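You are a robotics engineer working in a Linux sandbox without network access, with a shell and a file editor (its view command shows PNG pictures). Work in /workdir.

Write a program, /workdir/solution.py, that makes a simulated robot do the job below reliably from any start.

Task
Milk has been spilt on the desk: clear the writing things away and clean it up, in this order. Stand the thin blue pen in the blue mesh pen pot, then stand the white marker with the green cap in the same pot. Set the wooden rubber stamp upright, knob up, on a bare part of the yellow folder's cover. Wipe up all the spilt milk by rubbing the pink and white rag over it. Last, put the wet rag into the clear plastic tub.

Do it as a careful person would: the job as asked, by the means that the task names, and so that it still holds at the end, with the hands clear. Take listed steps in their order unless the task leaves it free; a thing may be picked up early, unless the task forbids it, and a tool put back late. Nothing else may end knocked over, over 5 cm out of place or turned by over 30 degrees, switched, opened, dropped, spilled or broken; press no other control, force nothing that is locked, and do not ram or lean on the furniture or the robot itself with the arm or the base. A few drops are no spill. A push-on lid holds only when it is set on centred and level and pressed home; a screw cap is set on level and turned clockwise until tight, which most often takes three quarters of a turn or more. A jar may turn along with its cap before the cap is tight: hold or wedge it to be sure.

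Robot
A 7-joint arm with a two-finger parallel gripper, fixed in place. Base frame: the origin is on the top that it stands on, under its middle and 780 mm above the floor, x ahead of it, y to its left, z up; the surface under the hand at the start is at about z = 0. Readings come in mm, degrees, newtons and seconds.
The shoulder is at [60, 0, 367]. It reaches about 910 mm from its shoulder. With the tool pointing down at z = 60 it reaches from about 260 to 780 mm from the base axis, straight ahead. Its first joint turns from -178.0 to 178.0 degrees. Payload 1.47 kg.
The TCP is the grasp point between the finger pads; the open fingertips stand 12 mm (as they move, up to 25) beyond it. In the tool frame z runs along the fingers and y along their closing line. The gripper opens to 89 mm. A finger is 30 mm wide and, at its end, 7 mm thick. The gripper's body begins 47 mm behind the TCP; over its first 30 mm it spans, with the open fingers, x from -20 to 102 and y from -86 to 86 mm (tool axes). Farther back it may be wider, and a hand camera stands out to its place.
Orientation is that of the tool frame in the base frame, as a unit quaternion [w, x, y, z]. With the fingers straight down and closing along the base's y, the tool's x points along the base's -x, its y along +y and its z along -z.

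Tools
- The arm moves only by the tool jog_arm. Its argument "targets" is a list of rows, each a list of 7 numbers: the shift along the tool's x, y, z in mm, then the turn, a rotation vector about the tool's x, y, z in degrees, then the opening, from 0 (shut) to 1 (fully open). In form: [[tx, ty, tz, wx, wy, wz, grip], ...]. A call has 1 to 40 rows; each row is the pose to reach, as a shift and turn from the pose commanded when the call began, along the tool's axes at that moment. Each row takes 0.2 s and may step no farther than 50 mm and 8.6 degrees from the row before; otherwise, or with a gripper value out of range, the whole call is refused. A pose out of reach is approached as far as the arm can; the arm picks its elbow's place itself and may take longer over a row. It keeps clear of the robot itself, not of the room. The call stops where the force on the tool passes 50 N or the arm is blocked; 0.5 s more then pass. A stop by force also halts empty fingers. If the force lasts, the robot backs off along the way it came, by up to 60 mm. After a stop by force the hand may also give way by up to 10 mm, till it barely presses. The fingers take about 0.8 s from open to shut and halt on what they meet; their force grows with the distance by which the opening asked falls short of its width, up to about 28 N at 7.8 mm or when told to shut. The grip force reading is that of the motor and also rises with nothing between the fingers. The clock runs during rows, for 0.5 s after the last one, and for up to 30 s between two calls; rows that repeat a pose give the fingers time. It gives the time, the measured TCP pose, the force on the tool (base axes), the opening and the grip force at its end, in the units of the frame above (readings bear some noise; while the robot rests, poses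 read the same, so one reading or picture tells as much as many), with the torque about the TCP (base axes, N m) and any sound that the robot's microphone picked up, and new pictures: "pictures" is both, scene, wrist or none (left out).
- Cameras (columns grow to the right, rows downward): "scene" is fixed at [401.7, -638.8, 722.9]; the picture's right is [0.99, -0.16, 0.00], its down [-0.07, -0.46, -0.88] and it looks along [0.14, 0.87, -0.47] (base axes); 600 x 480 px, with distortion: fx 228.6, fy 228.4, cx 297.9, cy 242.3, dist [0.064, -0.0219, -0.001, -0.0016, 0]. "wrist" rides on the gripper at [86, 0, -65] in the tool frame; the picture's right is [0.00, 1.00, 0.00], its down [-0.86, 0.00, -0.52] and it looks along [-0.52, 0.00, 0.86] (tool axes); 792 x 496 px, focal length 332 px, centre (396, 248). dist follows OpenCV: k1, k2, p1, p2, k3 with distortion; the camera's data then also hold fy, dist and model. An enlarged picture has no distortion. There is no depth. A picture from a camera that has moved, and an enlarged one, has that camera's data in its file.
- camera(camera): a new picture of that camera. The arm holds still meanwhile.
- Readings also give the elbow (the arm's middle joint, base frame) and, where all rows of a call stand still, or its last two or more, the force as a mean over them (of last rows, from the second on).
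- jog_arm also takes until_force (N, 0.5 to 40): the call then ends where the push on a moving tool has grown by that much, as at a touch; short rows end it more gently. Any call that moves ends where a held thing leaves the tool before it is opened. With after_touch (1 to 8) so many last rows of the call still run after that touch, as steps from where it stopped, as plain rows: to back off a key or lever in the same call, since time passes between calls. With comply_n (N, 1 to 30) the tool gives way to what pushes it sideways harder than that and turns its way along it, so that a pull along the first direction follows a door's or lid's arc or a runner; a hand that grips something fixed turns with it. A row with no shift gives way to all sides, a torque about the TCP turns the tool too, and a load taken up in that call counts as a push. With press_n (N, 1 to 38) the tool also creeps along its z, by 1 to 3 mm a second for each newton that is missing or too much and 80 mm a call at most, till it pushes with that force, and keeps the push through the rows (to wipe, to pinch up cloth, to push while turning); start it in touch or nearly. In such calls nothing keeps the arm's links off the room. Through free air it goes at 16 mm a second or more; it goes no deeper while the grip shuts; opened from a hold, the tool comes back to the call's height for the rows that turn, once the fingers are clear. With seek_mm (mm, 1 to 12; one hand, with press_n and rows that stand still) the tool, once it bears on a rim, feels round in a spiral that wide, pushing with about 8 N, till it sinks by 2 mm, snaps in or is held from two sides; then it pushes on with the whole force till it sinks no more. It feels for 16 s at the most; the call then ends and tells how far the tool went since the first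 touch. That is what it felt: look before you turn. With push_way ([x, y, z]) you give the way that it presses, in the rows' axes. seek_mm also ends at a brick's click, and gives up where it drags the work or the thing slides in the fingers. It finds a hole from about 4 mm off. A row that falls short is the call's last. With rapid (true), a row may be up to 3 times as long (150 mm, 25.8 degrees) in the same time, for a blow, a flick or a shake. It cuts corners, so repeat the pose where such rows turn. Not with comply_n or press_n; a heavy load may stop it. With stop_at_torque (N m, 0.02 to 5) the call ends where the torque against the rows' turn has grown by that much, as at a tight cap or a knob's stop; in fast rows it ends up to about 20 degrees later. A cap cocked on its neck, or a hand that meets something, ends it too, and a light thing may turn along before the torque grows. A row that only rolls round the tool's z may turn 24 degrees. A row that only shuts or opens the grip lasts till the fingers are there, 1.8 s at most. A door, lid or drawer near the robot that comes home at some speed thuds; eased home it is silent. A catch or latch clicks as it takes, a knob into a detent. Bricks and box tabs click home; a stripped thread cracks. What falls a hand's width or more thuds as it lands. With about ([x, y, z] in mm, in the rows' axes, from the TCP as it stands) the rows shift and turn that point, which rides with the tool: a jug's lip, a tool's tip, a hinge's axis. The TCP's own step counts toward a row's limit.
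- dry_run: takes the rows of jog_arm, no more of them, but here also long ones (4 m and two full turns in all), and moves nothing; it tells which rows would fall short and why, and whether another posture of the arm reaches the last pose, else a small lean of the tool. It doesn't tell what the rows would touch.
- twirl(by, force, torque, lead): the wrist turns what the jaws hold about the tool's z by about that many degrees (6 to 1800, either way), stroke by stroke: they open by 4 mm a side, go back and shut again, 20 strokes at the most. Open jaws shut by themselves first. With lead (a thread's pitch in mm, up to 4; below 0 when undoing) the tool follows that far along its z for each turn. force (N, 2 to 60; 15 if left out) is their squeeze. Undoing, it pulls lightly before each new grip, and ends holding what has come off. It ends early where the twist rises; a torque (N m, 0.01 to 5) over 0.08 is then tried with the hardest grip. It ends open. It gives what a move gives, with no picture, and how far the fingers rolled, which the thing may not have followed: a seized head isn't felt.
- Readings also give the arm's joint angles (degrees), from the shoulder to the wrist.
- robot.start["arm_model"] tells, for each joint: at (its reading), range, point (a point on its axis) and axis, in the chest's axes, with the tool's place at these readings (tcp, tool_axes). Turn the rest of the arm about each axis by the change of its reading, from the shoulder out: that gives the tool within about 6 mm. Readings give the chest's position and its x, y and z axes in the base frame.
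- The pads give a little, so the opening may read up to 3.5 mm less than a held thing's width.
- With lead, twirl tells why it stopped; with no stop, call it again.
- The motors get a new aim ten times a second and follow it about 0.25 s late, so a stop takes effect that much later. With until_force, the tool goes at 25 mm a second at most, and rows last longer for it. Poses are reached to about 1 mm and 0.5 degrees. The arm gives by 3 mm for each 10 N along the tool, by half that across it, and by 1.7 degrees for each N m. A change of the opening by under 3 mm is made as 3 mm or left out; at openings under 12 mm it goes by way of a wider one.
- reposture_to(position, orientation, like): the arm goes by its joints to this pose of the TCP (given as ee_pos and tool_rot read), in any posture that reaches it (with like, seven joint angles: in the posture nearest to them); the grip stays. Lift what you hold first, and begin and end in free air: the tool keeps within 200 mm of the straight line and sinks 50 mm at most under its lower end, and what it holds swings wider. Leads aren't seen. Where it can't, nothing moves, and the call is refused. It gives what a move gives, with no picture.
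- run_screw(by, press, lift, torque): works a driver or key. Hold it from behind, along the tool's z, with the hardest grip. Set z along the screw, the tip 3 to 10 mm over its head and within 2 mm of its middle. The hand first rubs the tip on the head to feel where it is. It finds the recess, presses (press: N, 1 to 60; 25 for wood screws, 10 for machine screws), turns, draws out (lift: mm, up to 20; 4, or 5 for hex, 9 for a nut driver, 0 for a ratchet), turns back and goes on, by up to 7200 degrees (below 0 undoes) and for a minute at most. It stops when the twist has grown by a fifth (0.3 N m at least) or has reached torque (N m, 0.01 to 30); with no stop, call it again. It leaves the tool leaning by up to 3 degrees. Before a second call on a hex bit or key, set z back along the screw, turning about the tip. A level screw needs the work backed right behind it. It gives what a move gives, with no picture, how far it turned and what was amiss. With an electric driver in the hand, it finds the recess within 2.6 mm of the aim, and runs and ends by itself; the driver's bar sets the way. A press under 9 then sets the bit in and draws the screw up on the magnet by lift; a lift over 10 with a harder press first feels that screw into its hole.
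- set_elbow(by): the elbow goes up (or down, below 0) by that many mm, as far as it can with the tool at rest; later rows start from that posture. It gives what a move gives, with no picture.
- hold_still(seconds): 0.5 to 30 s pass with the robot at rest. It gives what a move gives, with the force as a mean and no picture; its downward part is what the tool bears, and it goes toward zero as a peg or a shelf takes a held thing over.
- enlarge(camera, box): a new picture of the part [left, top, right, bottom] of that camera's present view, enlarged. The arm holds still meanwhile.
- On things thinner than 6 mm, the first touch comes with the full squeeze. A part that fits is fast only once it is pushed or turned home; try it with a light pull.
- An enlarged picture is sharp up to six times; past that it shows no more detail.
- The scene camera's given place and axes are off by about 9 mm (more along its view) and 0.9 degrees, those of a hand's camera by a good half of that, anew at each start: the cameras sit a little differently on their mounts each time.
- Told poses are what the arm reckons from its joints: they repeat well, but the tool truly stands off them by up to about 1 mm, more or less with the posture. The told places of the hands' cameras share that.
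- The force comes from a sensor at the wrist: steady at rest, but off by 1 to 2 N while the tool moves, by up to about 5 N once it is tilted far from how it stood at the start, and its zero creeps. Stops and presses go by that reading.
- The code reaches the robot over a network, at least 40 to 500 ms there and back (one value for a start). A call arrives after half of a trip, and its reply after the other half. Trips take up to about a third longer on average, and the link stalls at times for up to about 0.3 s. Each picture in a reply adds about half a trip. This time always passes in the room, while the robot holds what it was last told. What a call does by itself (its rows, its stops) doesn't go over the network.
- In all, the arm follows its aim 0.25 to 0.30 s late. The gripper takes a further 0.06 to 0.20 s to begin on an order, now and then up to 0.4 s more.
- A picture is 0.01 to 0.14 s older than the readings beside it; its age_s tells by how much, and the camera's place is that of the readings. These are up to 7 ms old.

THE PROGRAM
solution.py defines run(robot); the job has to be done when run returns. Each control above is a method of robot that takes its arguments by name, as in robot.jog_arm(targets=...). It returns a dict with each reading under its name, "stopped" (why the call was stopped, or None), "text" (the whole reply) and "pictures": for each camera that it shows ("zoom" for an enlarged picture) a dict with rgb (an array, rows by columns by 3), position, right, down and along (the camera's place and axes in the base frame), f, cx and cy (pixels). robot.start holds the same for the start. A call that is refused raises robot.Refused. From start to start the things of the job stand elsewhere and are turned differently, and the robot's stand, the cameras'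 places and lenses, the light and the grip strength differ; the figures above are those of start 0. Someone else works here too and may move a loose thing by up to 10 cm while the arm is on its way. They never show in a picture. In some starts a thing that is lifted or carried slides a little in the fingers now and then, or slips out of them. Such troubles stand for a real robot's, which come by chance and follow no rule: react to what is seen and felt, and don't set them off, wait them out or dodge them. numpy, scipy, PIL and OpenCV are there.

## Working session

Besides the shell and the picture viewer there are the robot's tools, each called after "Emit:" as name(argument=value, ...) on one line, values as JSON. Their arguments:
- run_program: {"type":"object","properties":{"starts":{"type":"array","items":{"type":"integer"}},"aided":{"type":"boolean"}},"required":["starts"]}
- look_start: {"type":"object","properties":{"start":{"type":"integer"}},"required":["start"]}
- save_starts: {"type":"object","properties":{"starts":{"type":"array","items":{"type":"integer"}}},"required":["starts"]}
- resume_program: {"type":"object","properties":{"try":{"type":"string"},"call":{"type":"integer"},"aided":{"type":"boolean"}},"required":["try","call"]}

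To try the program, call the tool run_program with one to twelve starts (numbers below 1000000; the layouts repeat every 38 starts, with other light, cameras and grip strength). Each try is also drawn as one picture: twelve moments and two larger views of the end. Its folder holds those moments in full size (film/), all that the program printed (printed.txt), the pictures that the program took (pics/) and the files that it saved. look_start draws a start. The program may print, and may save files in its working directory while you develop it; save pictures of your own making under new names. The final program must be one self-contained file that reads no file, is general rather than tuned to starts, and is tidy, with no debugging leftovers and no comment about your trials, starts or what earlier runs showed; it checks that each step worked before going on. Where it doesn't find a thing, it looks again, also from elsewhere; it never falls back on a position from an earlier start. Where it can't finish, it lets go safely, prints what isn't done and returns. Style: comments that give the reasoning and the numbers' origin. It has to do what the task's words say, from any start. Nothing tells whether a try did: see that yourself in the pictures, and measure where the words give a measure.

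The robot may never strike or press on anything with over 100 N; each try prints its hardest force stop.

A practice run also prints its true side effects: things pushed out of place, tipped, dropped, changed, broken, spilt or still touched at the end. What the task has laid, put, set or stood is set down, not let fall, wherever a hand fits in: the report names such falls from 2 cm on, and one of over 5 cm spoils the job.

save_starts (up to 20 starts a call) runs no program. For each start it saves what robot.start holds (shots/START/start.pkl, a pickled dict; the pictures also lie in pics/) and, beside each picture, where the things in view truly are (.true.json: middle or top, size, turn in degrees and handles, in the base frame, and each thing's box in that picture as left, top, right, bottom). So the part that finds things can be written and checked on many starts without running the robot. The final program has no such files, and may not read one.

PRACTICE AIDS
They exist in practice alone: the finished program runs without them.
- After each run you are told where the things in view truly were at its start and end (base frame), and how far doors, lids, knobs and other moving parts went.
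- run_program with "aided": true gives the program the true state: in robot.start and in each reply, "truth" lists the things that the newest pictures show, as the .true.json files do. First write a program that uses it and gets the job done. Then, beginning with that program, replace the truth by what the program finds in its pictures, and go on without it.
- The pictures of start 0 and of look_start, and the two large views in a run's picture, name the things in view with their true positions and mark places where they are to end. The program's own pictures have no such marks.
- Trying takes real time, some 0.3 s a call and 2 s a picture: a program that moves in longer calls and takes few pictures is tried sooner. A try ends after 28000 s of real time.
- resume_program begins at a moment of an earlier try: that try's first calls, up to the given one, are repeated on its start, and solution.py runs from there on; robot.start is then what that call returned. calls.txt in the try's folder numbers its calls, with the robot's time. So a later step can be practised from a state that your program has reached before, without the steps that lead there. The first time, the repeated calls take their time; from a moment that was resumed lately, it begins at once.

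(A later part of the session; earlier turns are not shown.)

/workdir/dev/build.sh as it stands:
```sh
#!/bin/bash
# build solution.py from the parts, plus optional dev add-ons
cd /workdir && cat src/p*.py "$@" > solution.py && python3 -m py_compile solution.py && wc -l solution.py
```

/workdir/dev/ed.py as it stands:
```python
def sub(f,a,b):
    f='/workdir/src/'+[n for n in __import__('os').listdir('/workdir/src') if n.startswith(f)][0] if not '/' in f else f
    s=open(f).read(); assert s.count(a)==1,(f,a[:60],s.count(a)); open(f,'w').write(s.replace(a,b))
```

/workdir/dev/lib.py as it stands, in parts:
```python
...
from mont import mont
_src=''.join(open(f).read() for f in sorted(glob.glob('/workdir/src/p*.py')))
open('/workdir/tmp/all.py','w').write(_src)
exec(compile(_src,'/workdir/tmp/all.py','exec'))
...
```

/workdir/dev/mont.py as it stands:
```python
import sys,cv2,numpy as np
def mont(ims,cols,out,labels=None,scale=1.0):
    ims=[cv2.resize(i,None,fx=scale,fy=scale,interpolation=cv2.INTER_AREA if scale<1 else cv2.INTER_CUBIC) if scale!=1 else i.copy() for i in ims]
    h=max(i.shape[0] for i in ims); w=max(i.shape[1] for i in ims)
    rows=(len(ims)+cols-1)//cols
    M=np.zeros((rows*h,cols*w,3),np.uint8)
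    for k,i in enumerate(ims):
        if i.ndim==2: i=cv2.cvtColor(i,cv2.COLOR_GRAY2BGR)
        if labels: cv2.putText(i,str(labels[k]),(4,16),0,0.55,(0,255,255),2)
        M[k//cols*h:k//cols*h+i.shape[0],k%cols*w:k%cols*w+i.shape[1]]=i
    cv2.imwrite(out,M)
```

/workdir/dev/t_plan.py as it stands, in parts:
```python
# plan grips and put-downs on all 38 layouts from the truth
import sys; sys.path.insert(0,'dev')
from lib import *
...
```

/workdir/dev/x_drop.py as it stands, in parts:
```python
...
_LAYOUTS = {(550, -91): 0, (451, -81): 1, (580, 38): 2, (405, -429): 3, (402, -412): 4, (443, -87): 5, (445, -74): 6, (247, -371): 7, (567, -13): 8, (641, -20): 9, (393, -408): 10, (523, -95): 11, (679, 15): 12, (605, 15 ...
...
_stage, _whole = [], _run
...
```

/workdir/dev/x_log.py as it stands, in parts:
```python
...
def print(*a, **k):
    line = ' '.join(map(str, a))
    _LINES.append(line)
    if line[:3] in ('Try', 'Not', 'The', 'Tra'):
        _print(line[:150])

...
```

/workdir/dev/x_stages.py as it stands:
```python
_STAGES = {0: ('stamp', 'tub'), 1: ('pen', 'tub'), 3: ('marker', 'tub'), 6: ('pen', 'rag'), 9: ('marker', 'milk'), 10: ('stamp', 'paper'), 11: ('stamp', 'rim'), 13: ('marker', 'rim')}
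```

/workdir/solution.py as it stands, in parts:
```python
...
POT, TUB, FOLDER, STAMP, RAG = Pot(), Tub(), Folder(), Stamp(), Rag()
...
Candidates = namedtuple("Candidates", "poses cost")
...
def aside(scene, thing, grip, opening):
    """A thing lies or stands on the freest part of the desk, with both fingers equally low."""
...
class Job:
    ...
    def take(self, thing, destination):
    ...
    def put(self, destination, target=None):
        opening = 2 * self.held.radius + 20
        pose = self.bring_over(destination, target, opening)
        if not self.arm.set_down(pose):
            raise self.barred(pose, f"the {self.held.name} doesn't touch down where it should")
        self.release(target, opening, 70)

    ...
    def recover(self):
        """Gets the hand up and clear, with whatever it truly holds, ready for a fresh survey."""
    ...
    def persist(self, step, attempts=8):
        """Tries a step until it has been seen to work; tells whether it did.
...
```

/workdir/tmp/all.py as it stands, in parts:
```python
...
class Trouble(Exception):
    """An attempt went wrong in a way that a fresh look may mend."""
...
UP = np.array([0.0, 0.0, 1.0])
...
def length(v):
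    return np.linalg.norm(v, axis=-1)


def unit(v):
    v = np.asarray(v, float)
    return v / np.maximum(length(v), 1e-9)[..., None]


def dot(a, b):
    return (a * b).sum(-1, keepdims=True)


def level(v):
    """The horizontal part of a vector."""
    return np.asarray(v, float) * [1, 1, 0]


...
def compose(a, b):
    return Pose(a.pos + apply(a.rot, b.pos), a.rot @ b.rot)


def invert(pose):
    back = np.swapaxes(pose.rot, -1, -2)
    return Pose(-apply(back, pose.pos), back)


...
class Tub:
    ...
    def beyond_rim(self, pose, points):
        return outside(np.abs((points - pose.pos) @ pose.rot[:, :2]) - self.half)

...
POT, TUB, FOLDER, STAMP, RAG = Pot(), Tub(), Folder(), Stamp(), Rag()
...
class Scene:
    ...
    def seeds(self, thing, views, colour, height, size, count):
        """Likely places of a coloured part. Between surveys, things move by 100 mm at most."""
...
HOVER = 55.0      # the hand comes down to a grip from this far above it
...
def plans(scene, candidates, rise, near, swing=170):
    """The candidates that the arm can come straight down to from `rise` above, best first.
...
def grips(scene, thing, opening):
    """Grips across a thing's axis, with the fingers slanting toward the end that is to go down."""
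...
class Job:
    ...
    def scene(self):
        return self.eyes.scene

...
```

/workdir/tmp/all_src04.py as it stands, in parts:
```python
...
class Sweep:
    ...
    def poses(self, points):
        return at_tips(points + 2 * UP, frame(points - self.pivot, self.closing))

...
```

```bash
cd /workdir && python - <<'E'
import sys; sys.path.insert(0,'/workdir/dev')
from ed import sub
sub('p6','''    A stamp that can't be stood as it is held lies with its knob toward the robot, from where
    the hand can take it at more of a slant.
''','''    A stamp that can't be stood as it is held is laid for a more slanting grip. That puts the
    wrist 200 mm out beyond its knob; the arm is nimblest with the wrist 420 mm from its base.
''')
sub('p6','''        knobs = level(goals.rot[:, :, 2])
        cost = 20 * length(knobs) + 5 * dot(knobs, unit(level(goals.pos)))[:, 0]
''','''        wrists = level(goals.pos + (thing.knob + 200) * goals.rot[:, :, 2])
        cost = (goals.rot[:, 2, 2] < 0.5) * (15 + np.abs(length(wrists) - 420) / 30)
''')
sub('p4','''    holds, slants, best_slant = [(knob, 0)], np.arange(0, 121, 10), 30
''','''    holds, slants, best_slant = [(knob, 0), (50, 8)], np.arange(0, 121, 10), 30
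''')
sub('p8','''        scene, choices = self.scene, []
        for margin, cost in ((22, 0.0), (13, 1.5)):
            opening = 2 * thing.radius + margin
            options = plans(scene, grips(scene, thing, opening), HOVER, self.arm.joints)
            for plan in options[:3]:
                grip = compose(invert(plan.pose), scene.poses[thing])
                for put_down, detour in ((destination, 0), (aside, 20)):
                    ends = plans(scene, put_down(scene, thing, grip, opening), thing.rise,
                                 plan.joints, 90)
                    if ends:
                        choices.append((cost + detour + plan.cost + 0.5 * ends[0].cost,
                                        plan, opening))
                        break
            if choices and min(choice[0] for choice in choices) < 5:
                break
        if not choices:
            raise Trouble(f"the {thing.name} can't be reached")
        return min(choices, key=lambda choice: choice[0])[1:]
''','''        scene, least, choice, detour = self.scene, np.inf, None, 20
        for margin, narrowness in ((22, 0.0), (13, 1.5)):
            opening = 2 * thing.radius + margin
            options = plans(scene, grips(scene, thing, opening), HOVER, self.arm.joints)
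            for number, plan in enumerate(options[:12]):
                if number >= 3 and least < detour:
                    break
                grip = compose(invert(plan.pose), scene.poses[thing])
                for put_down, cost in ((destination, narrowness), (aside, narrowness + detour)):
                    ends = plans(scene, put_down(scene, thing, grip, opening), thing.rise,
                                 plan.joints, 90)
                    cost += plan.cost + 0.5 * ends[0].cost if ends else np.inf
                    if cost < least:
                        least, choice = cost, (plan, opening)
                    if ends:
                        break
            if least < 5:
                break
        if choice is None:
            raise Trouble(f"the {thing.name} can't be reached")
        return choice
''')
sub('p4','''    half, height = np.array([80.0, 55.0]), 60.0
''','''    half, height, floor = np.array([80.0, 55.0]), 60.0, 4.0
''')
sub('p5','''        """Upright or on its side, on the desk or on the cover."""
''','''        """Upright or on its side, on the desk, in the tub or on the cover."""
''')
sub('p5','''            knobs = self.seeds(STAMP, views, "raised wood", height, 28, 12)
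            starts''','''            knobs = self.seeds(STAMP, views, "raised wood", height, 28, 12)
            if TUB in self.poses:
                knobs[TUB.beyond_rim(self.poses[TUB], knobs) < 0] += TUB.floor * UP
            starts''')
E
export OMP_NUM_THREADS=1 OPENBLAS_NUM_THREADS=1; time python dev/t_random.py desk $(cat tmp/fails) all; grep -n "def outside" -A6 src/p1*.py
```

```text
stamp desk 24 none 5 over 15: 1
stamp tub 2 none 0 over 15: 0
77 stamp True False 1.0 tub 49 227  s90c7 asideL21 s50c1
78 stamp True False 0.8 tub 6 218  s100c10 asideL19 s50c1
80 stamp True False 7.5 tub 15 432  s80c7
82 stamp True False 18.6 tub 9 377  s80c19
83 stamp True False 0.9 fix 27 228  s110c14 asideL18 s40c1
84 stamp True False 5.2 fix 14 299  s80c5
87 stamp True False 12.7 fix 12 321  s80c13
91 stamp True False inf tub 2 465  nogrip(0)
98 stamp True False inf pot 5 448  nogrip(0)
104 stamp True False inf tub 28 238  nogrip(0)
106 stamp True False 0.9 fix 39 193  s100c15 asideL20 s50c1
108 stamp True False 0.7 tub 58 434  s80c5 asideL17 s40c1
211 stamp True False 12.0 folder 12 512  s50c12
212 stamp True False inf tub 3 433  nogrip(0)
214 stamp True False 7.2 tub 7 429  s90c7
217 stamp True True 0.9 tub 6 499  s100c24 asideL17 s40c1
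225 stamp True False 0.8 fix 46 200  s80c6 asideL22 s50c1
304 stamp True True 0.8 tub 9 500  s90c18 asideL17 s30c1
311 stamp True False 0.9 fix 35 237  s100c9 asideL19 s40c1
312 stamp True False 0.9 fix 54 244  s70c3 asideL17 s50c1
322 stamp True False 13.1 tub 3 414  s90c13
327 stamp True False 0.9 tub 6 287  s120c30 asideL21 s50c1
329 stamp True False 9.2 pot 15 492  s90c9
332 stamp True False inf fix 34 240  nogrip(0)
334 stamp True False 6.4 tub 30 343  s80c6
337 stamp True False 7.1 tub 17 352  s80c7
118:def outside(excess):
119-    """Signed distance to a solid, from the distances beyond its pairs of faces."""
120-    return length(np.maximum(excess, 0)) + np.minimum(excess.max(-1), 0)
121-
122-
123-def block(centre, axes, half):
124-    return lambda p: outside(np.abs((p - centre) @ axes) - half)
real	0m44.631s
user	1m25.722s
sys	0m1.745s
```

```bash
cd /workdir && export OMP_NUM_THREADS=1 OPENBLAS_NUM_THREADS=1; mkdir -p tmp/old && sed 's#/workdir/src/p#/workdir/bak/src10/p#; s#tmp/all.py#tmp/all_old.py#g' dev/lib.py > tmp/old/lib.py && sed "s#sys.path.insert(0,'dev')#sys.path.insert(0,'tmp/old')#" dev/t_plan.py > tmp/old/t_plan.py && (SHORT=1 python tmp/old/t_plan.py > tmp/plan_old.txt & SHORT=1 python dev/t_plan.py > tmp/plan_new.txt; wait); diff <(cut -d'|' -f1,2 tmp/plan_old.txt) <(cut -d'|' -f1,2 tmp/plan_new.txt); paste <(cut -d'|' -f3 tmp/plan_old.txt) <(cut -d'|' -f3 tmp/plan_new.txt) | cat -n | awk '{$1=$1-1; print}' | sed 's/sta //g'
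```

```text
0 c0.1+1.7D dq81 b0.3>0.0 c0.1+2.7D dq81 b0.3>0.0
1 c0.2+1.5D dq78 b0.1>0.0 c0.2+2.4D dq81 b0.1>0.0
2 c1.6+1.5D dq77 b0.0>0.0 c1.6+2.4D dq77 b0.0>0.0
3 c0.4+1.1D dq61 b0.0>0.0 c0.4+2.0D dq61 b0.0>0.0
4 c0.3+1.6D dq89 b0.0>0.0 c0.3+2.4D dq89 b0.0>0.0
5 c0.5+1.3D dq67 b0.0>0.0 c0.5+2.2D dq67 b0.0>0.0
6 c0.2+1.4D dq71 b0.0>0.0 c0.2+2.3D dq75 b0.0>0.0
7 c0.4+1.4D dq78 b0.0>0.0 c0.4+2.3D dq78 b0.0>0.0
8 c0.3+1.3D dq71 b0.0>0.0 c0.3+2.3D dq71 b0.0>0.0
9 c0.2+1.8D dq91 b0.1>0.0 c0.2+2.6D dq92 b0.3>0.0
10 c0.3+2.0D dq108 b1.0>0.0 c0.3+2.9D dq108 b1.0>0.0
11 c0.3+1.4D dq70 b0.0>0.0 c0.3+2.3D dq73 b0.0>0.0
12 c0.1+1.5D dq80 b0.0>0.0 c0.1+2.4D dq80 b0.0>0.0
13 c0.1+1.6D dq83 b0.0>0.0 c0.1+2.5D dq85 b0.0>0.0
14 c0.1+1.4D dq75 b0.0>0.0 c0.1+2.4D dq78 b0.0>0.0
15 c0.1+1.2D dq63 b0.0>0.0 c0.1+2.1D dq63 b0.0>0.0
16 c0.3+1.3D dq67 b0.0>0.0 c0.3+2.2D dq67 b0.0>0.0
17 c0.3+1.2D dq61 b0.0>0.0 c0.3+2.1D dq61 b0.0>0.0
18 c0.4+1.5D dq75 b0.0>0.0 c0.4+2.4D dq75 b0.0>0.0
19 c0.2+1.2D dq71 b0.0>0.0 c0.2+2.1D dq71 b0.0>0.0
20 c0.1+1.2D dq65 b0.0>0.0 c0.1+2.1D dq65 b0.0>0.0
21 c0.1+0.8D dq32 b0.0>0.0 c0.1+1.7D dq32 b0.0>0.0
22 c0.1+1.2D dq64 b0.5>0.1 c0.1+2.7D dq93 b0.5>0.0
23 c1.5+1.7D dq89 b0.8>0.0 c1.5+2.6D dq89 b0.8>0.0
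24 c0.1+1.4D dq71 b0.0>0.0 c0.1+2.3D dq75 b0.0>0.0
25 c0.1+1.1D dq57 b0.6>0.0 c0.1+2.1D dq61 b0.6>0.0
26 c0.3+1.2D dq64 b0.0>0.0 c0.3+2.2D dq64 b0.0>0.0
27 c0.1+1.5D dq82 b0.3>0.0 c0.1+2.4D dq82 b0.3>0.0
28 c0.7+1.9D dq96 b0.1>0.0 c0.7+2.9D dq91 b0.1>0.0
29 c0.0+1.3D dq69 b0.0>0.0 c0.0+2.3D dq73 b0.0>0.0
30 c0.3+1.4D dq74 b0.0>0.0 c0.3+2.4D dq77 b0.0>0.0
31 c0.2+1.5D dq84 b0.4>0.0 c0.2+2.3D dq84 b0.4>0.0
32 c0.1+1.2D dq63 b0.0>0.0 c0.1+2.1D dq63 b0.0>0.0
33 c0.1+1.3D dq69 b0.0>0.0 c0.1+2.3D dq72 b0.0>0.0
34 c0.4+1.2D dq66 b0.0>0.0 c0.4+2.2D dq66 b0.0>0.0
35 c3.0+1.9D dq85 b0.6>0.0 c3.0+2.8D dq88 b0.6>0.0
36 c0.1+1.5D dq83 b0.3>0.0 c0.1+2.5D dq83 b0.3>0.0
37 c0.2+1.2D dq64 b0.0>0.0 c0.2+2.1D dq64 b0.0>0.0
```

```bash
cd /workdir && cat > dev/x_lie.py <<'E'


# ---- development add-on: lays the stamp down, then forces one kind of grip on it ----
_LIE = {1: ([90], 62), 3: ([110], 62), 6: ([100], 50), 9: ([80], 62), 13: ([120], 50), 18: ([90], 50)}
def _lying_only(scene, thing, grip, opening):
    poses, cost = aside(scene, thing, grip, opening)
    return Candidates(poses, np.where(compose(poses, grip).rot[:, 2, 2] < 0.5, cost, np.inf))
_dropped = _run
def _laid(robot):
    job = Job(robot)
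    job.persist(lambda: None)
    pot = job.scene.poses[POT].pos[:2]
    number = _LAYOUTS[min(_LAYOUTS, key=lambda key: length(pot - key))]
    if number not in _LIE:
        _stage.extend(_STAGES[number])
        return print('The steps:', *_stage, job.persist(job.set_stamp))
    slants, hold = _LIE[number]
    job.persist(lambda: (job.held or job.take(STAMP, _lying_only), job.put(_lying_only)))
    job.recover()
    choose = Job.choose_grip
    def once(self, thing, destination):
        STAMP.slants, STAMP.holds = np.array(slants), [(hold, 0)]
        try:
            return choose(self, thing, destination)
        finally:
            Job.choose_grip = choose
            del STAMP.slants, STAMP.holds
    Job.choose_grip = once
    print('LAID; now', slants, hold)
    print('The steps:', job.persist(job.set_stamp))
_run = _laid
E
echo "_STAGES = {0: ('stamp', 'tub'), 10: ('stamp', 'paper'), 11: ('stamp', 'rim')}" > dev/x_stages.py; dev/build.sh dev/x_log.py dev/x_drop.py dev/x_stages.py dev/x_lie.py; tail -22 dev/x_log.py
```

```text
2598 solution.py
            return g
        setattr(_class, _name, _wrap(getattr(_class, _name)))

_recover = Job.recover
def _traced_recover(self):
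    import sys
    if not isinstance(sys.exc_info()[1], Trouble):
        print(traceback.format_exc())
    _recover(self)
Job.recover = _traced_recover

_run = run
def run(robot):
    t0 = time.process_time()
    try:
        _run(_Spy(robot))
    except Exception:
        print(traceback.format_exc()); _print(traceback.format_exc()[-600:])
    finally:
        print('cpu', time.process_time() - t0)
        open('log.txt', 'w').write('\n'.join(_LINES) + '\n')
        pickle.dump(_LOG, open('log.pkl', 'wb'))
```

Emit:
run_program(starts=[304,343,345,348,351,355], aided=true)

```text
start 304: the program ran to its end; ended at 165 s after 116 calls; force stops 0; side effects: none; picture: runs/037_start304/film.png
truly, at the start (base frame, mm): pen middle [765.0, -99.0, 5.0], turned -153.0 degrees; pen pot middle [550.0, -91.0, 49.0], turned -139.0 degrees; marker pen middle [677.0, 70.0, 9.0], turned 126.0 degrees; rubber stamp middle [406.0, -73.0, 39.0], turned -75.0 degrees; yellow folder middle [603.0, 370.0, 25.0], turned 6.0 degrees; pink rag middle [867.0, 219.0, 8.0], its own corners [[801.0, 137.0, 1.0], [923.0, 185.0, 1.0], [942.0, 296.0, 5.0], [790.0, 297.0, 1.0]], 46% lying open; clear tub middle [505.0, 77.0, 30.0], turned -17.0 degrees
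truly, at the end (base frame, mm): pen middle [765.0, -99.0, 5.0], turned -153.0 degrees; pen pot middle [550.0, -91.0, 49.0], turned -139.0 degrees; marker pen middle [677.0, 70.0, 9.0], turned 126.0 degrees; rubber stamp middle [719.0, 318.0, 62.0], turned -91.0 degrees; yellow folder middle [603.0, 370.0, 25.0], turned 6.0 degrees; pink rag middle [867.0, 219.0, 8.0], its own corners [[801.0, 137.0, 1.0], [923.0, 185.0, 1.0], [942.0, 296.0, 5.0], [790.0, 297.0, 1.0]], 46% lying open; clear tub middle [505.0, 77.0, 30.0], turned -17.0 degrees; right monitor screen middle [738.0, 549.0, 193.0], turned to -0.0 degrees (shut 0.0, open 16.0); yellow folder cover middle [603.0, 371.0, 27.0], turned to -0.0 degrees (shut 0.0, open 178.0); upper blue folder cover middle [605.0, 339.0, 21.0], turned to -0.0 degrees (shut 0.0, open 178.0); upper blue folder middle [605.0, 338.0, 19.0], turned 4.0 degrees; lower blue folder cover middle [612.0, 324.0, 16.0], turned to -0.0 degrees (shut 0.0, open 178.0); keyboard cord middle [730.0, 388.0, 9.0]; right ctrl key middle [769.0, 385.0, 16.0], slid to 0.0 (shut 0.0, open 3.0); lower blue folder middle [612.0, 323.0, 14.0], turned 4.0 degrees; right shift key middle [757.0, 404.0, 16.0], slid to -0.0 (shut 0.0, open 3.0)
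truly, parts that move: computer power button slides from 0 (shut) to 2 (open) mm: -0 at the start, -0 to -0 on the way, -0 at the end; lower blue folder cover turns from 0 (shut) to 178 (open) degrees: -0 at the start, -0 to -0 on the way, -0 at the end; upper blue folder cover turns from 0 (shut) to 178 (open) degrees: -0 at the start, -0 to -0 on the way, -0 at the end; yellow folder cover turns from 0 (shut) to 178 (open) degrees: -0 at the start, -0 to -0 on the way, -0 at the end; left key slides from 0 (shut) to 3 (open) mm: -0 at the start, -0 to -0 on the way, -0 at the end; down key slides from 0 (shut) to 3 (open) mm: -0 at the start, -0 to -0 on the way, -0 at the end; right monitor screen turns from 0 (shut) to 16 (open) degrees: -0 at the start, -0 to -0 on the way, -0 at the end; right ctrl key slides from 0 (shut) to 3 (open) mm: 0 at the start, 0 to 0 on the way, 0 at the end
Trying again: STAGED stamp over tub
The steps: stamp tub True

start 343: the program ran to its end; ended at 988 s after 731 calls; force stops 0; side effects: stamp tipped; stamp is still touched; picture: runs/037_start343/film.png
truly, at the start (base frame, mm): pen middle [776.0, -81.0, 5.0], turned -13.0 degrees; pen pot middle [451.0, -81.0, 49.0], turned -82.0 degrees; marker pen middle [575.0, 7.0, 9.0], turned -108.0 degrees; rubber stamp middle [248.0, -3.0, 39.0], turned -13.0 degrees; yellow folder middle [553.0, 370.0, 25.0], turned 6.0 degrees; pink rag middle [817.0, 219.0, 8.0], its own corners [[751.0, 137.0, 1.0], [873.0, 185.0, 1.0], [892.0, 296.0, 5.0], [740.0, 297.0, 1.0]], 46% lying open; clear tub middle [391.0, 68.0, 30.0], turned 84.0 degrees; computer case middle [275.0, 544.0, 145.0], turned -5.0 degrees; far lead connector middle [351.0, 349.0, 9.0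], turned -92.0 degrees; middle paper sheet middle [485.0, 340.0, 26.0], its own corners [[402.0, 222.0, 14.0], [596.0, 248.0, 17.0], [567.0, 458.0, 37.0], [373.0, 431.0, 35.0]], 100% lying open; top paper sheet middle [485.0, 339.0, 26.0], its own corners [[399.0, 224.0, 14.0], [594.0, 244.0, 16.0], [572.0, 454.0, 37.0], [377.0, 433.0, 35.0]], 100% lying open; near video lead plug middle [319.0, 337.0, 8.0], turned -98.0 degrees; bottom paper sheet middle [487.0, 338.0, 25.0], its own corners [[396.0, 226.0, 14.0], [592.0, 239.0, 15.0], [578.0, 450.0, 36.0], [382.0, 436.0, 35.0]], 100% lying open; far lead plug middle [325.0, 429.0, 20.0], turned 150.0 degrees; far power lead middle [304.0, 420.0, 6.0]; video lead middle [446.0, 307.0, 4.0]
truly, at the end (base frame, mm): pen middle [776.0, -81.0, 5.0], turned -13.0 degrees; pen pot middle [451.0, -81.0, 49.0], turned -82.0 degrees; marker pen middle [575.0, 7.0, 9.0], turned -108.0 degrees; rubber stamp middle [666.0, 441.0, 306.0], turned -136.0 degrees; yellow folder middle [553.0, 370.0, 25.0], turned 6.0 degrees; pink rag middle [817.0, 219.0, 8.0], its own corners [[751.0, 137.0, 1.0], [873.0, 185.0, 1.0], [892.0, 296.0, 5.0], [740.0, 297.0, 1.0]], 46% lying open; clear tub middle [391.0, 68.0, 30.0], turned 84.0 degrees; right monitor screen middle [688.0, 549.0, 193.0], turned to -0.0 degrees (shut 0.0, open 16.0); computer power button middle [417.0, 505.0, 235.0], slid to -0.0 (shut 0.0, open 2.0); right monitor middle [691.0, 593.0, 99.0], turned -4.0 degrees; keyboard middle [664.0, 434.0, 7.0], turned 0.0 degrees; keyboard cord middle [680.0, 388.0, 9.0]; f twelve key middle [724.0, 483.0, 16.0], slid to -0.0 (shut 0.0, open 3.0); del key middle [748.0, 441.0, 16.0], slid to -0.0 (shut 0.0, open 3.0); ins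 key middle [748.0, 460.0, 16.0], slid to -0.0 (shut 0.0, open 3.0); left key middle [748.0, 385.0, 16.0], slid to -0.0 (shut 0.0, open 3.0)
truly, parts that move: computer power button slides from 0 (shut) to 2 (open) mm: -0 at the start, -0 to -0 on the way, -0 at the end; lower blue folder cover turns from 0 (shut) to 178 (open) degrees: -0 at the start, -0 to -0 on the way, -0 at the end; upper blue folder cover turns from 0 (shut) to 178 (open) degrees: -0 at the start, -0 to -0 on the way, -0 at the end; yellow folder cover turns from 0 (shut) to 178 (open) degrees: -0 at the start, -0 to -0 on the way, -0 at the end; left key slides from 0 (shut) to 3 (open) mm: -0 at the start, -0 to -0 on the way, -0 at the end; down key slides from 0 (shut) to 3 (open) mm: -0 at the start, -0 to -0 on the way, -0 at the end; up key slides from 0 (shut) to 3 (open) mm: -0 at the start, -0 to -0 on the way, -0 at the end; right key slides from 0 (shut) to 3 (open) mm: -0 at the start, -0 to -0 on the way, -0 at the end
Trying again: the stamp can't be put down as it was held
Trying again: the stamp can't be put down as it was held
Trying again: the stamp can't be put down as it was held
Trying again: the stamp can't be put down as it was held
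Trying again: the stamp can't be put down as it was held
Trying again: the stamp can't be put down as it was held
Trying again: the stamp can't be put down as it was held
Trying again: the stamp can't be put down as it was held
Trying again: the stamp doesn't touch down where it should
Trying again: the stamp doesn't touch down where it should
Trying again: the stamp doesn't touch down where it should
Trying again: the stamp doesn't touch down where it should
Trying again: the stamp doesn't touch down where it should
Trying again: the stamp doesn't touch down where it should
Trying again: the stamp doesn't touch down where it should
Trying again: the stamp doesn't touch down where it should
The steps: False

start 345: the program ran to its end; ended at 268 s after 192 calls; force stops 0; side effects: none; picture: runs/037_start345/film.png
truly, at the start (base frame, mm): pen middle [455.0, -582.0, 5.0], turned 124.0 degrees; pen pot middle [405.0, -429.0, 49.0], turned -155.0 degrees; marker pen middle [477.0, -357.0, 9.0], turned -22.0 degrees; rubber stamp middle [81.0, -177.0, 39.0], turned -45.0 degrees; yellow folder middle [653.0, -129.0, 25.0], turned -39.0 degrees; pink rag middle [732.0, -422.0, 8.0], its own corners [[628.0, -434.0, 1.0], [748.0, -486.0, 1.0], [840.0, -421.0, 5.0], [733.0, -313.0, 1.0]], 46% lying open; clear tub middle [205.0, -266.0, 30.0], turned -69.0 degrees
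truly, at the end (base frame, mm): pen middle [455.0, -582.0, 5.0], turned 124.0 degrees; pen pot middle [405.0, -429.0, 49.0], turned -155.0 degrees; marker pen middle [477.0, -357.0, 9.0], turned -22.0 degrees; rubber stamp middle [686.0, -255.0, 61.0], turned 78.0 degrees; yellow folder middle [653.0, -129.0, 25.0], turned -39.0 degrees; pink rag middle [732.0, -422.0, 8.0], its own corners [[628.0, -434.0, 1.0], [748.0, -486.0, 1.0], [840.0, -421.0, 5.0], [733.0, -312.0, 1.0]], 46% lying open; clear tub middle [205.0, -266.0, 30.0], turned -69.0 degrees; right monitor screen middle [875.0, -98.0, 193.0], turned to -0.0 degrees (shut 0.0, open 16.0); right ctrl key middle [781.0, -236.0, 16.0], slid to 0.0 (shut 0.0, open 3.0); right shift key middle [786.0, -214.0, 16.0], slid to -0.0 (shut 0.0, open 3.0); keyboard cord middle [755.0, -206.0, 9.0]; left key middle [802.0, -256.0, 16.0], slid to -0.0 (shut 0.0, open 3.0); enter key middle [803.0, -204.0, 16.0], slid to -0.0 (shut 0.0, open 3.0); down key middle [815.0, -269.0, 16.0], slid to -0.0 (shut 0.0, open 3.0); yellow folder cover middle [653.0, -128.0, 27.0], turned to -0.0 degrees (shut 0.0, open 178.0); up key middle [828.0, -256.0, 16.0], slid to -0.0 (shut 0.0, open 3.0)
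truly, parts that move: computer power button slides from 0 (shut) to 2 (open) mm: -0 at the start, -0 to -0 on the way, -0 at the end; lower blue folder cover turns from 0 (shut) to 178 (open) degrees: -0 at the start, -0 to -0 on the way, -0 at the end; upper blue folder cover turns from 0 (shut) to 178 (open) degrees: -0 at the start, -0 to -0 on the way, -0 at the end; yellow folder cover turns from 0 (shut) to 178 (open) degrees: -0 at the start, -0 to -0 on the way, -0 at the end; left key slides from 0 (shut) to 3 (open) mm: -0 at the start, -0 to -0 on the way, -0 at the end; down key slides from 0 (shut) to 3 (open) mm: -0 at the start, -0 to -0 on the way, -0 at the end; right shift key slides from 0 (shut) to 3 (open) mm: -0 at the start, -0 to -0 on the way, -0 at the end; enter key slides from 0 (shut) to 3 (open) mm: -0 at the start, -0 to -0 on the way, -0 at the end
Trying again: the stamp can't be put down as it was held
Trying again: the stamp can't be put down as it was held
Trying again: the stamp can't be put down as it was held
Trying again: the stamp can't be put down as it was held
Trying again: the stamp can't be put down as it was held
Trying again: the stamp can't be put down as it was held
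Trying again: the stamp can't be put down as it was held
Trying again: the stamp can't be put down as it was held
The steps: True

start 348: the program ran to its end; ended at 502 s after 376 calls; force stops 0; side effects: none; picture: runs/037_start348/film.png
truly, at the start (base frame, mm): pen middle [576.0, -79.0, 5.0], turned 37.0 degrees; pen pot middle [445.0, -74.0, 49.0], turned -86.0 degrees; marker pen middle [587.0, 120.0, 9.0], turned -135.0 degrees; rubber stamp middle [256.0, -46.0, 39.0], turned -20.0 degrees; yellow folder middle [553.0, 370.0, 25.0], turned 6.0 degrees; pink rag middle [817.0, 219.0, 8.0], its own corners [[751.0, 137.0, 1.0], [873.0, 185.0, 1.0], [892.0, 296.0, 5.0], [740.0, 297.0, 1.0]], 46% lying open; clear tub middle [450.0, 70.0, 30.0], turned 0.0 degrees; video lead middle [446.0, 307.0, 4.0]; top paper sheet middle [485.0, 339.0, 26.0], its own corners [[399.0, 224.0, 14.0], [594.0, 244.0, 16.0], [572.0, 454.0, 37.0], [377.0, 433.0, 35.0]], 100% lying open; bottom paper sheet middle [487.0, 338.0, 25.0], its own corners [[396.0, 226.0, 14.0], [592.0, 239.0, 15.0], [578.0, 450.0, 36.0], [382.0, 436.0, 35.0]], 100% lying open; middle paper sheet middle [485.0, 340.0, 26.0], its own corners [[402.0, 222.0, 14.0], [596.0, 248.0, 17.0], [567.0, 458.0, 37.0], [373.0, 431.0, 35.0]], 100% lying open; near lead plug middle [267.0, 259.0, 20.0], turned 125.0 degrees; crumpled plastic bag middle [262.0, 246.0, 4.0], its own corners [[159.0, 159.0, 7.0], [348.0, 169.0, 0.0], [366.0, 330.0, 1.0], [166.0, 328.0, 0.0]], 80% lying open; near power lead middle [246.0, 236.0, 6.0]; lower blue folder cover middle [562.0, 324.0, 16.0], turned to -0.0 degrees (shut 0.0, open 178.0); lower blue folder middle [563.0, 323.0, 14.0], turned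 4.0 degrees
truly, at the end (base frame, mm): pen middle [576.0, -79.0, 5.0], turned 37.0 degrees; pen pot middle [445.0, -74.0, 49.0], turned -86.0 degrees; marker pen middle [587.0, 120.0, 9.0], turned -135.0 degrees; rubber stamp middle [646.0, 313.0, 61.0], turned 171.0 degrees; yellow folder middle [553.0, 370.0, 25.0], turned 6.0 degrees; pink rag middle [817.0, 219.0, 8.0], its own corners [[751.0, 137.0, 1.0], [873.0, 185.0, 1.0], [892.0, 296.0, 5.0], [740.0, 297.0, 1.0]], 46% lying open; clear tub middle [450.0, 70.0, 30.0], turned 0.0 degrees; right monitor screen middle [688.0, 549.0, 193.0], turned to -0.0 degrees (shut 0.0, open 16.0); right ctrl key middle [719.0, 385.0, 16.0], slid to 0.0 (shut 0.0, open 3.0); yellow folder cover middle [553.0, 371.0, 27.0], turned to -0.0 degrees (shut 0.0, open 178.0); keyboard cord middle [680.0, 388.0, 9.0]; right shift key middle [707.0, 404.0, 16.0], slid to -0.0 (shut 0.0, open 3.0); upper blue folder cover middle [555.0, 339.0, 21.0], turned to -0.0 degrees (shut 0.0, open 178.0); upper blue folder middle [556.0, 338.0, 19.0], turned 4.0 degrees; lower blue folder cover middle [562.0, 324.0, 16.0], turned to -0.0 degrees (shut 0.0, open 178.0); lower blue folder middle [563.0, 323.0, 14.0], turned 4.0 degrees
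truly, parts that move: lower blue folder cover turns from 0 (shut) to 178 (open) degrees: -0 at the start, -0 to -0 on the way, -0 at the end; computer power button slides from 0 (shut) to 2 (open) mm: -0 at the start, -0 to -0 on the way, -0 at the end; upper blue folder cover turns from 0 (shut) to 178 (open) degrees: -0 at the start, -0 to -0 on the way, -0 at the end; yellow folder cover turns from 0 (shut) to 178 (open) degrees: -0 at the start, -0 to -0 on the way, -0 at the end; left key slides from 0 (shut) to 3 (open) mm: -0 at the start, -0 to -0 on the way, -0 at the end; right monitor screen turns from 0 (shut) to 16 (open) degrees: -0 at the start, -0 to -0 on the way, -0 at the end; enter key slides from 0 (shut) to 3 (open) mm: -0 at the start, -0 to -0 on the way, -0 at the end; right ctrl key slides from 0 (shut) to 3 (open) mm: 0 at the start, 0 to 0 on the way, 0 at the end
Trying again: the arm was stopped: stopped in row 4: the held thing left the tool; the commanded pose is now the measured one
Trying again: the arm was stopped: stopped in row 15: the held thing left the tool; the commanded pose is now the measured one
Trying again: the arm was stopped: stopped in row 12: the held thing left the tool; the commanded pose is now the measured one
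Trying again: the stamp is no longer where it was
Trying again: there is no way to carry the stamp
Trying again: the stamp can't be put down as it was held
The steps: True

start 351: the program ran to its end; ended at 184 s after 126 calls; force stops 0; side effects: none; picture: runs/037_start351/film.png
truly, at the start (base frame, mm): pen middle [594.0, -110.0, 5.0], turned 6.0 degrees; pen pot middle [641.0, -20.0, 49.0], turned -39.0 degrees; marker pen middle [664.0, 125.0, 9.0], turned 142.0 degrees; rubber stamp middle [227.0, 82.0, 39.0], turned -101.0 degrees; yellow folder middle [603.0, 370.0, 25.0], turned 6.0 degrees; pink rag middle [867.0, 219.0, 8.0], its own corners [[801.0, 137.0, 1.0], [923.0, 185.0, 1.0], [942.0, 296.0, 5.0], [790.0, 297.0, 1.0]], 46% lying open; clear tub middle [500.0, 70.0, 30.0], turned 0.0 degrees
truly, at the end (base frame, mm): pen middle [594.0, -110.0, 5.0], turned 6.0 degrees; pen pot middle [641.0, -20.0, 49.0], turned -39.0 degrees; marker pen middle [664.0, 125.0, 9.0], turned 142.0 degrees; rubber stamp middle [724.0, 318.0, 62.0], turned 64.0 degrees; yellow folder middle [603.0, 370.0, 25.0], turned 6.0 degrees; pink rag middle [867.0, 219.0, 8.0], its own corners [[801.0, 137.0, 1.0], [923.0, 185.0, 1.0], [942.0, 296.0, 5.0], [790.0, 297.0, 1.0]], 46% lying open; clear tub middle [500.0, 70.0, 30.0], turned 0.0 degrees; right monitor screen middle [738.0, 549.0, 193.0], turned to -0.0 degrees (shut 0.0, open 16.0); yellow folder cover middle [603.0, 371.0, 27.0], turned to -0.0 degrees (shut 0.0, open 178.0); upper blue folder cover middle [605.0, 339.0, 21.0], turned to -0.0 degrees (shut 0.0, open 178.0); upper blue folder middle [606.0, 338.0, 19.0], turned 4.0 degrees; lower blue folder cover middle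 [612.0, 324.0, 16.0], turned to -0.0 degrees (shut 0.0, open 178.0); lower blue folder middle [613.0, 323.0, 14.0], turned 4.0 degrees; top paper sheet middle [535.0, 339.0, 26.0], its own corners [[449.0, 224.0, 14.0], [644.0, 244.0, 16.0], [622.0, 454.0, 37.0], [427.0, 433.0, 36.0]], 100% lying open; bottom paper sheet middle [537.0, 338.0, 25.0], its own corners [[446.0, 226.0, 14.0], [642.0, 239.0, 15.0], [628.0, 450.0, 36.0], [432.0, 436.0, 35.0]], 100% lying open; keyboard cord middle [730.0, 388.0, 9.0]
truly, parts that move: computer power button slides from 0 (shut) to 2 (open) mm: -0 at the start, -0 to -0 on the way, -0 at the end; lower blue folder cover turns from 0 (shut) to 178 (open) degrees: -0 at the start, -0 to -0 on the way, -0 at the end; upper blue folder cover turns from 0 (shut) to 178 (open) degrees: -0 at the start, -0 to -0 on the way, -0 at the end; yellow folder cover turns from 0 (shut) to 178 (open) degrees: -0 at the start, -0 to -0 on the way, -0 at the end; left key slides from 0 (shut) to 3 (open) mm: -0 at the start, -0 to -0 on the way, -0 at the end; down key slides from 0 (shut) to 3 (open) mm: -0 at the start, -0 to -0 on the way, -0 at the end; right monitor screen turns from 0 (shut) to 16 (open) degrees: -0 at the start, -0 to -0 on the way, -0 at the end; right ctrl key slides from 0 (shut) to 3 (open) mm: 0 at the start, 0 to 0 on the way, 0 at the end
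The steps: True

start 355: the program ran to its end; ended at 494 s after 344 calls; force stops 0; side effects: none; picture: runs/037_start355/film.png
truly, at the start (base frame, mm): pen middle [759.0, -83.0, 5.0], turned 62.0 degrees; pen pot middle [605.0, 15.0, 49.0], turned 17.0 degrees; marker pen middle [591.0, 130.0, 9.0], turned 27.0 degrees; rubber stamp middle [240.0, -99.0, 39.0], turned 160.0 degrees; yellow folder middle [603.0, 370.0, 25.0], turned 6.0 degrees; pink rag middle [867.0, 219.0, 8.0], its own corners [[801.0, 137.0, 1.0], [923.0, 185.0, 1.0], [942.0, 296.0, 5.0], [790.0, 297.0, 1.0]], 46% lying open; clear tub middle [398.0, 71.0, 30.0], turned 103.0 degrees
truly, at the end (base frame, mm): pen middle [759.0, -83.0, 5.0], turned 62.0 degrees; pen pot middle [605.0, 15.0, 49.0], turned 17.0 degrees; marker pen middle [591.0, 130.0, 9.0], turned 27.0 degrees; rubber stamp middle [725.0, 309.0, 61.0], turned -75.0 degrees; yellow folder middle [603.0, 370.0, 25.0], turned 6.0 degrees; pink rag middle [867.0, 219.0, 8.0], its own corners [[801.0, 137.0, 1.0], [923.0, 185.0, 1.0], [942.0, 296.0, 5.0], [790.0, 298.0, 1.0]], 46% lying open; clear tub middle [398.0, 71.0, 30.0], turned 103.0 degrees; right ctrl key middle [769.0, 385.0, 16.0], slid to 0.0 (shut 0.0, open 3.0); left key middle [798.0, 385.0, 16.0], slid to -0.0 (shut 0.0, open 3.0); keyboard cord middle [730.0, 388.0, 9.0]; lower blue folder cover middle [612.0, 324.0, 16.0], turned to -0.0 degrees (shut 0.0, open 178.0); down key middle [817.0, 385.0, 16.0], slid to -0.0 (shut 0.0, open 3.0); lower blue folder middle [612.0, 323.0, 14.0], turned 4.0 degrees; right shift key middle [757.0, 404.0, 16.0], slid to -0.0 (shut 0.0, open 3.0); upper blue folder cover middle [605.0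, 339.0, 21.0], turned to -0.0 degrees (shut 0.0, open 178.0); upper blue folder middle [606.0, 338.0, 19.0], turned 4.0 degrees
truly, parts that move: computer power button slides from 0 (shut) to 2 (open) mm: -0 at the start, -0 to -0 on the way, -0 at the end; lower blue folder cover turns from 0 (shut) to 178 (open) degrees: -0 at the start, -0 to -0 on the way, -0 at the end; upper blue folder cover turns from 0 (shut) to 178 (open) degrees: -0 at the start, -0 to -0 on the way, -0 at the end; yellow folder cover turns from 0 (shut) to 178 (open) degrees: -0 at the start, -0 to -0 on the way, -0 at the end; up key slides from 0 (shut) to 3 (open) mm: -0 at the start, -0 to -0 on the way, -0 at the end; left key slides from 0 (shut) to 3 (open) mm: -0 at the start, -0 to -0 on the way, -0 at the end; down key slides from 0 (shut) to 3 (open) mm: -0 at the start, -0 to -0 on the way, -0 at the end; right monitor screen turns from 0 (shut) to 16 (open) degrees: -0 at the start, -0 to -0 on the way, -0 at the end
Trying again: the stamp can't be put down as it was held
Trying again: the stamp can't be put down as it was held
Trying again: the stamp can't be put down as it was held
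Trying again: the stamp can't be put down as it was held
Trying again: the stamp can't be put down as it was held
Trying again: the stamp can't be put down as it was held
Trying again: the stamp can't be put down as it was held
Trying again: the stamp can't be put down as it was held
Trying again: the stamp doesn't touch down where it should
Trying again: the stamp isn't seen where it belongs
Trying again: the stamp can't be reached
The steps: True
```

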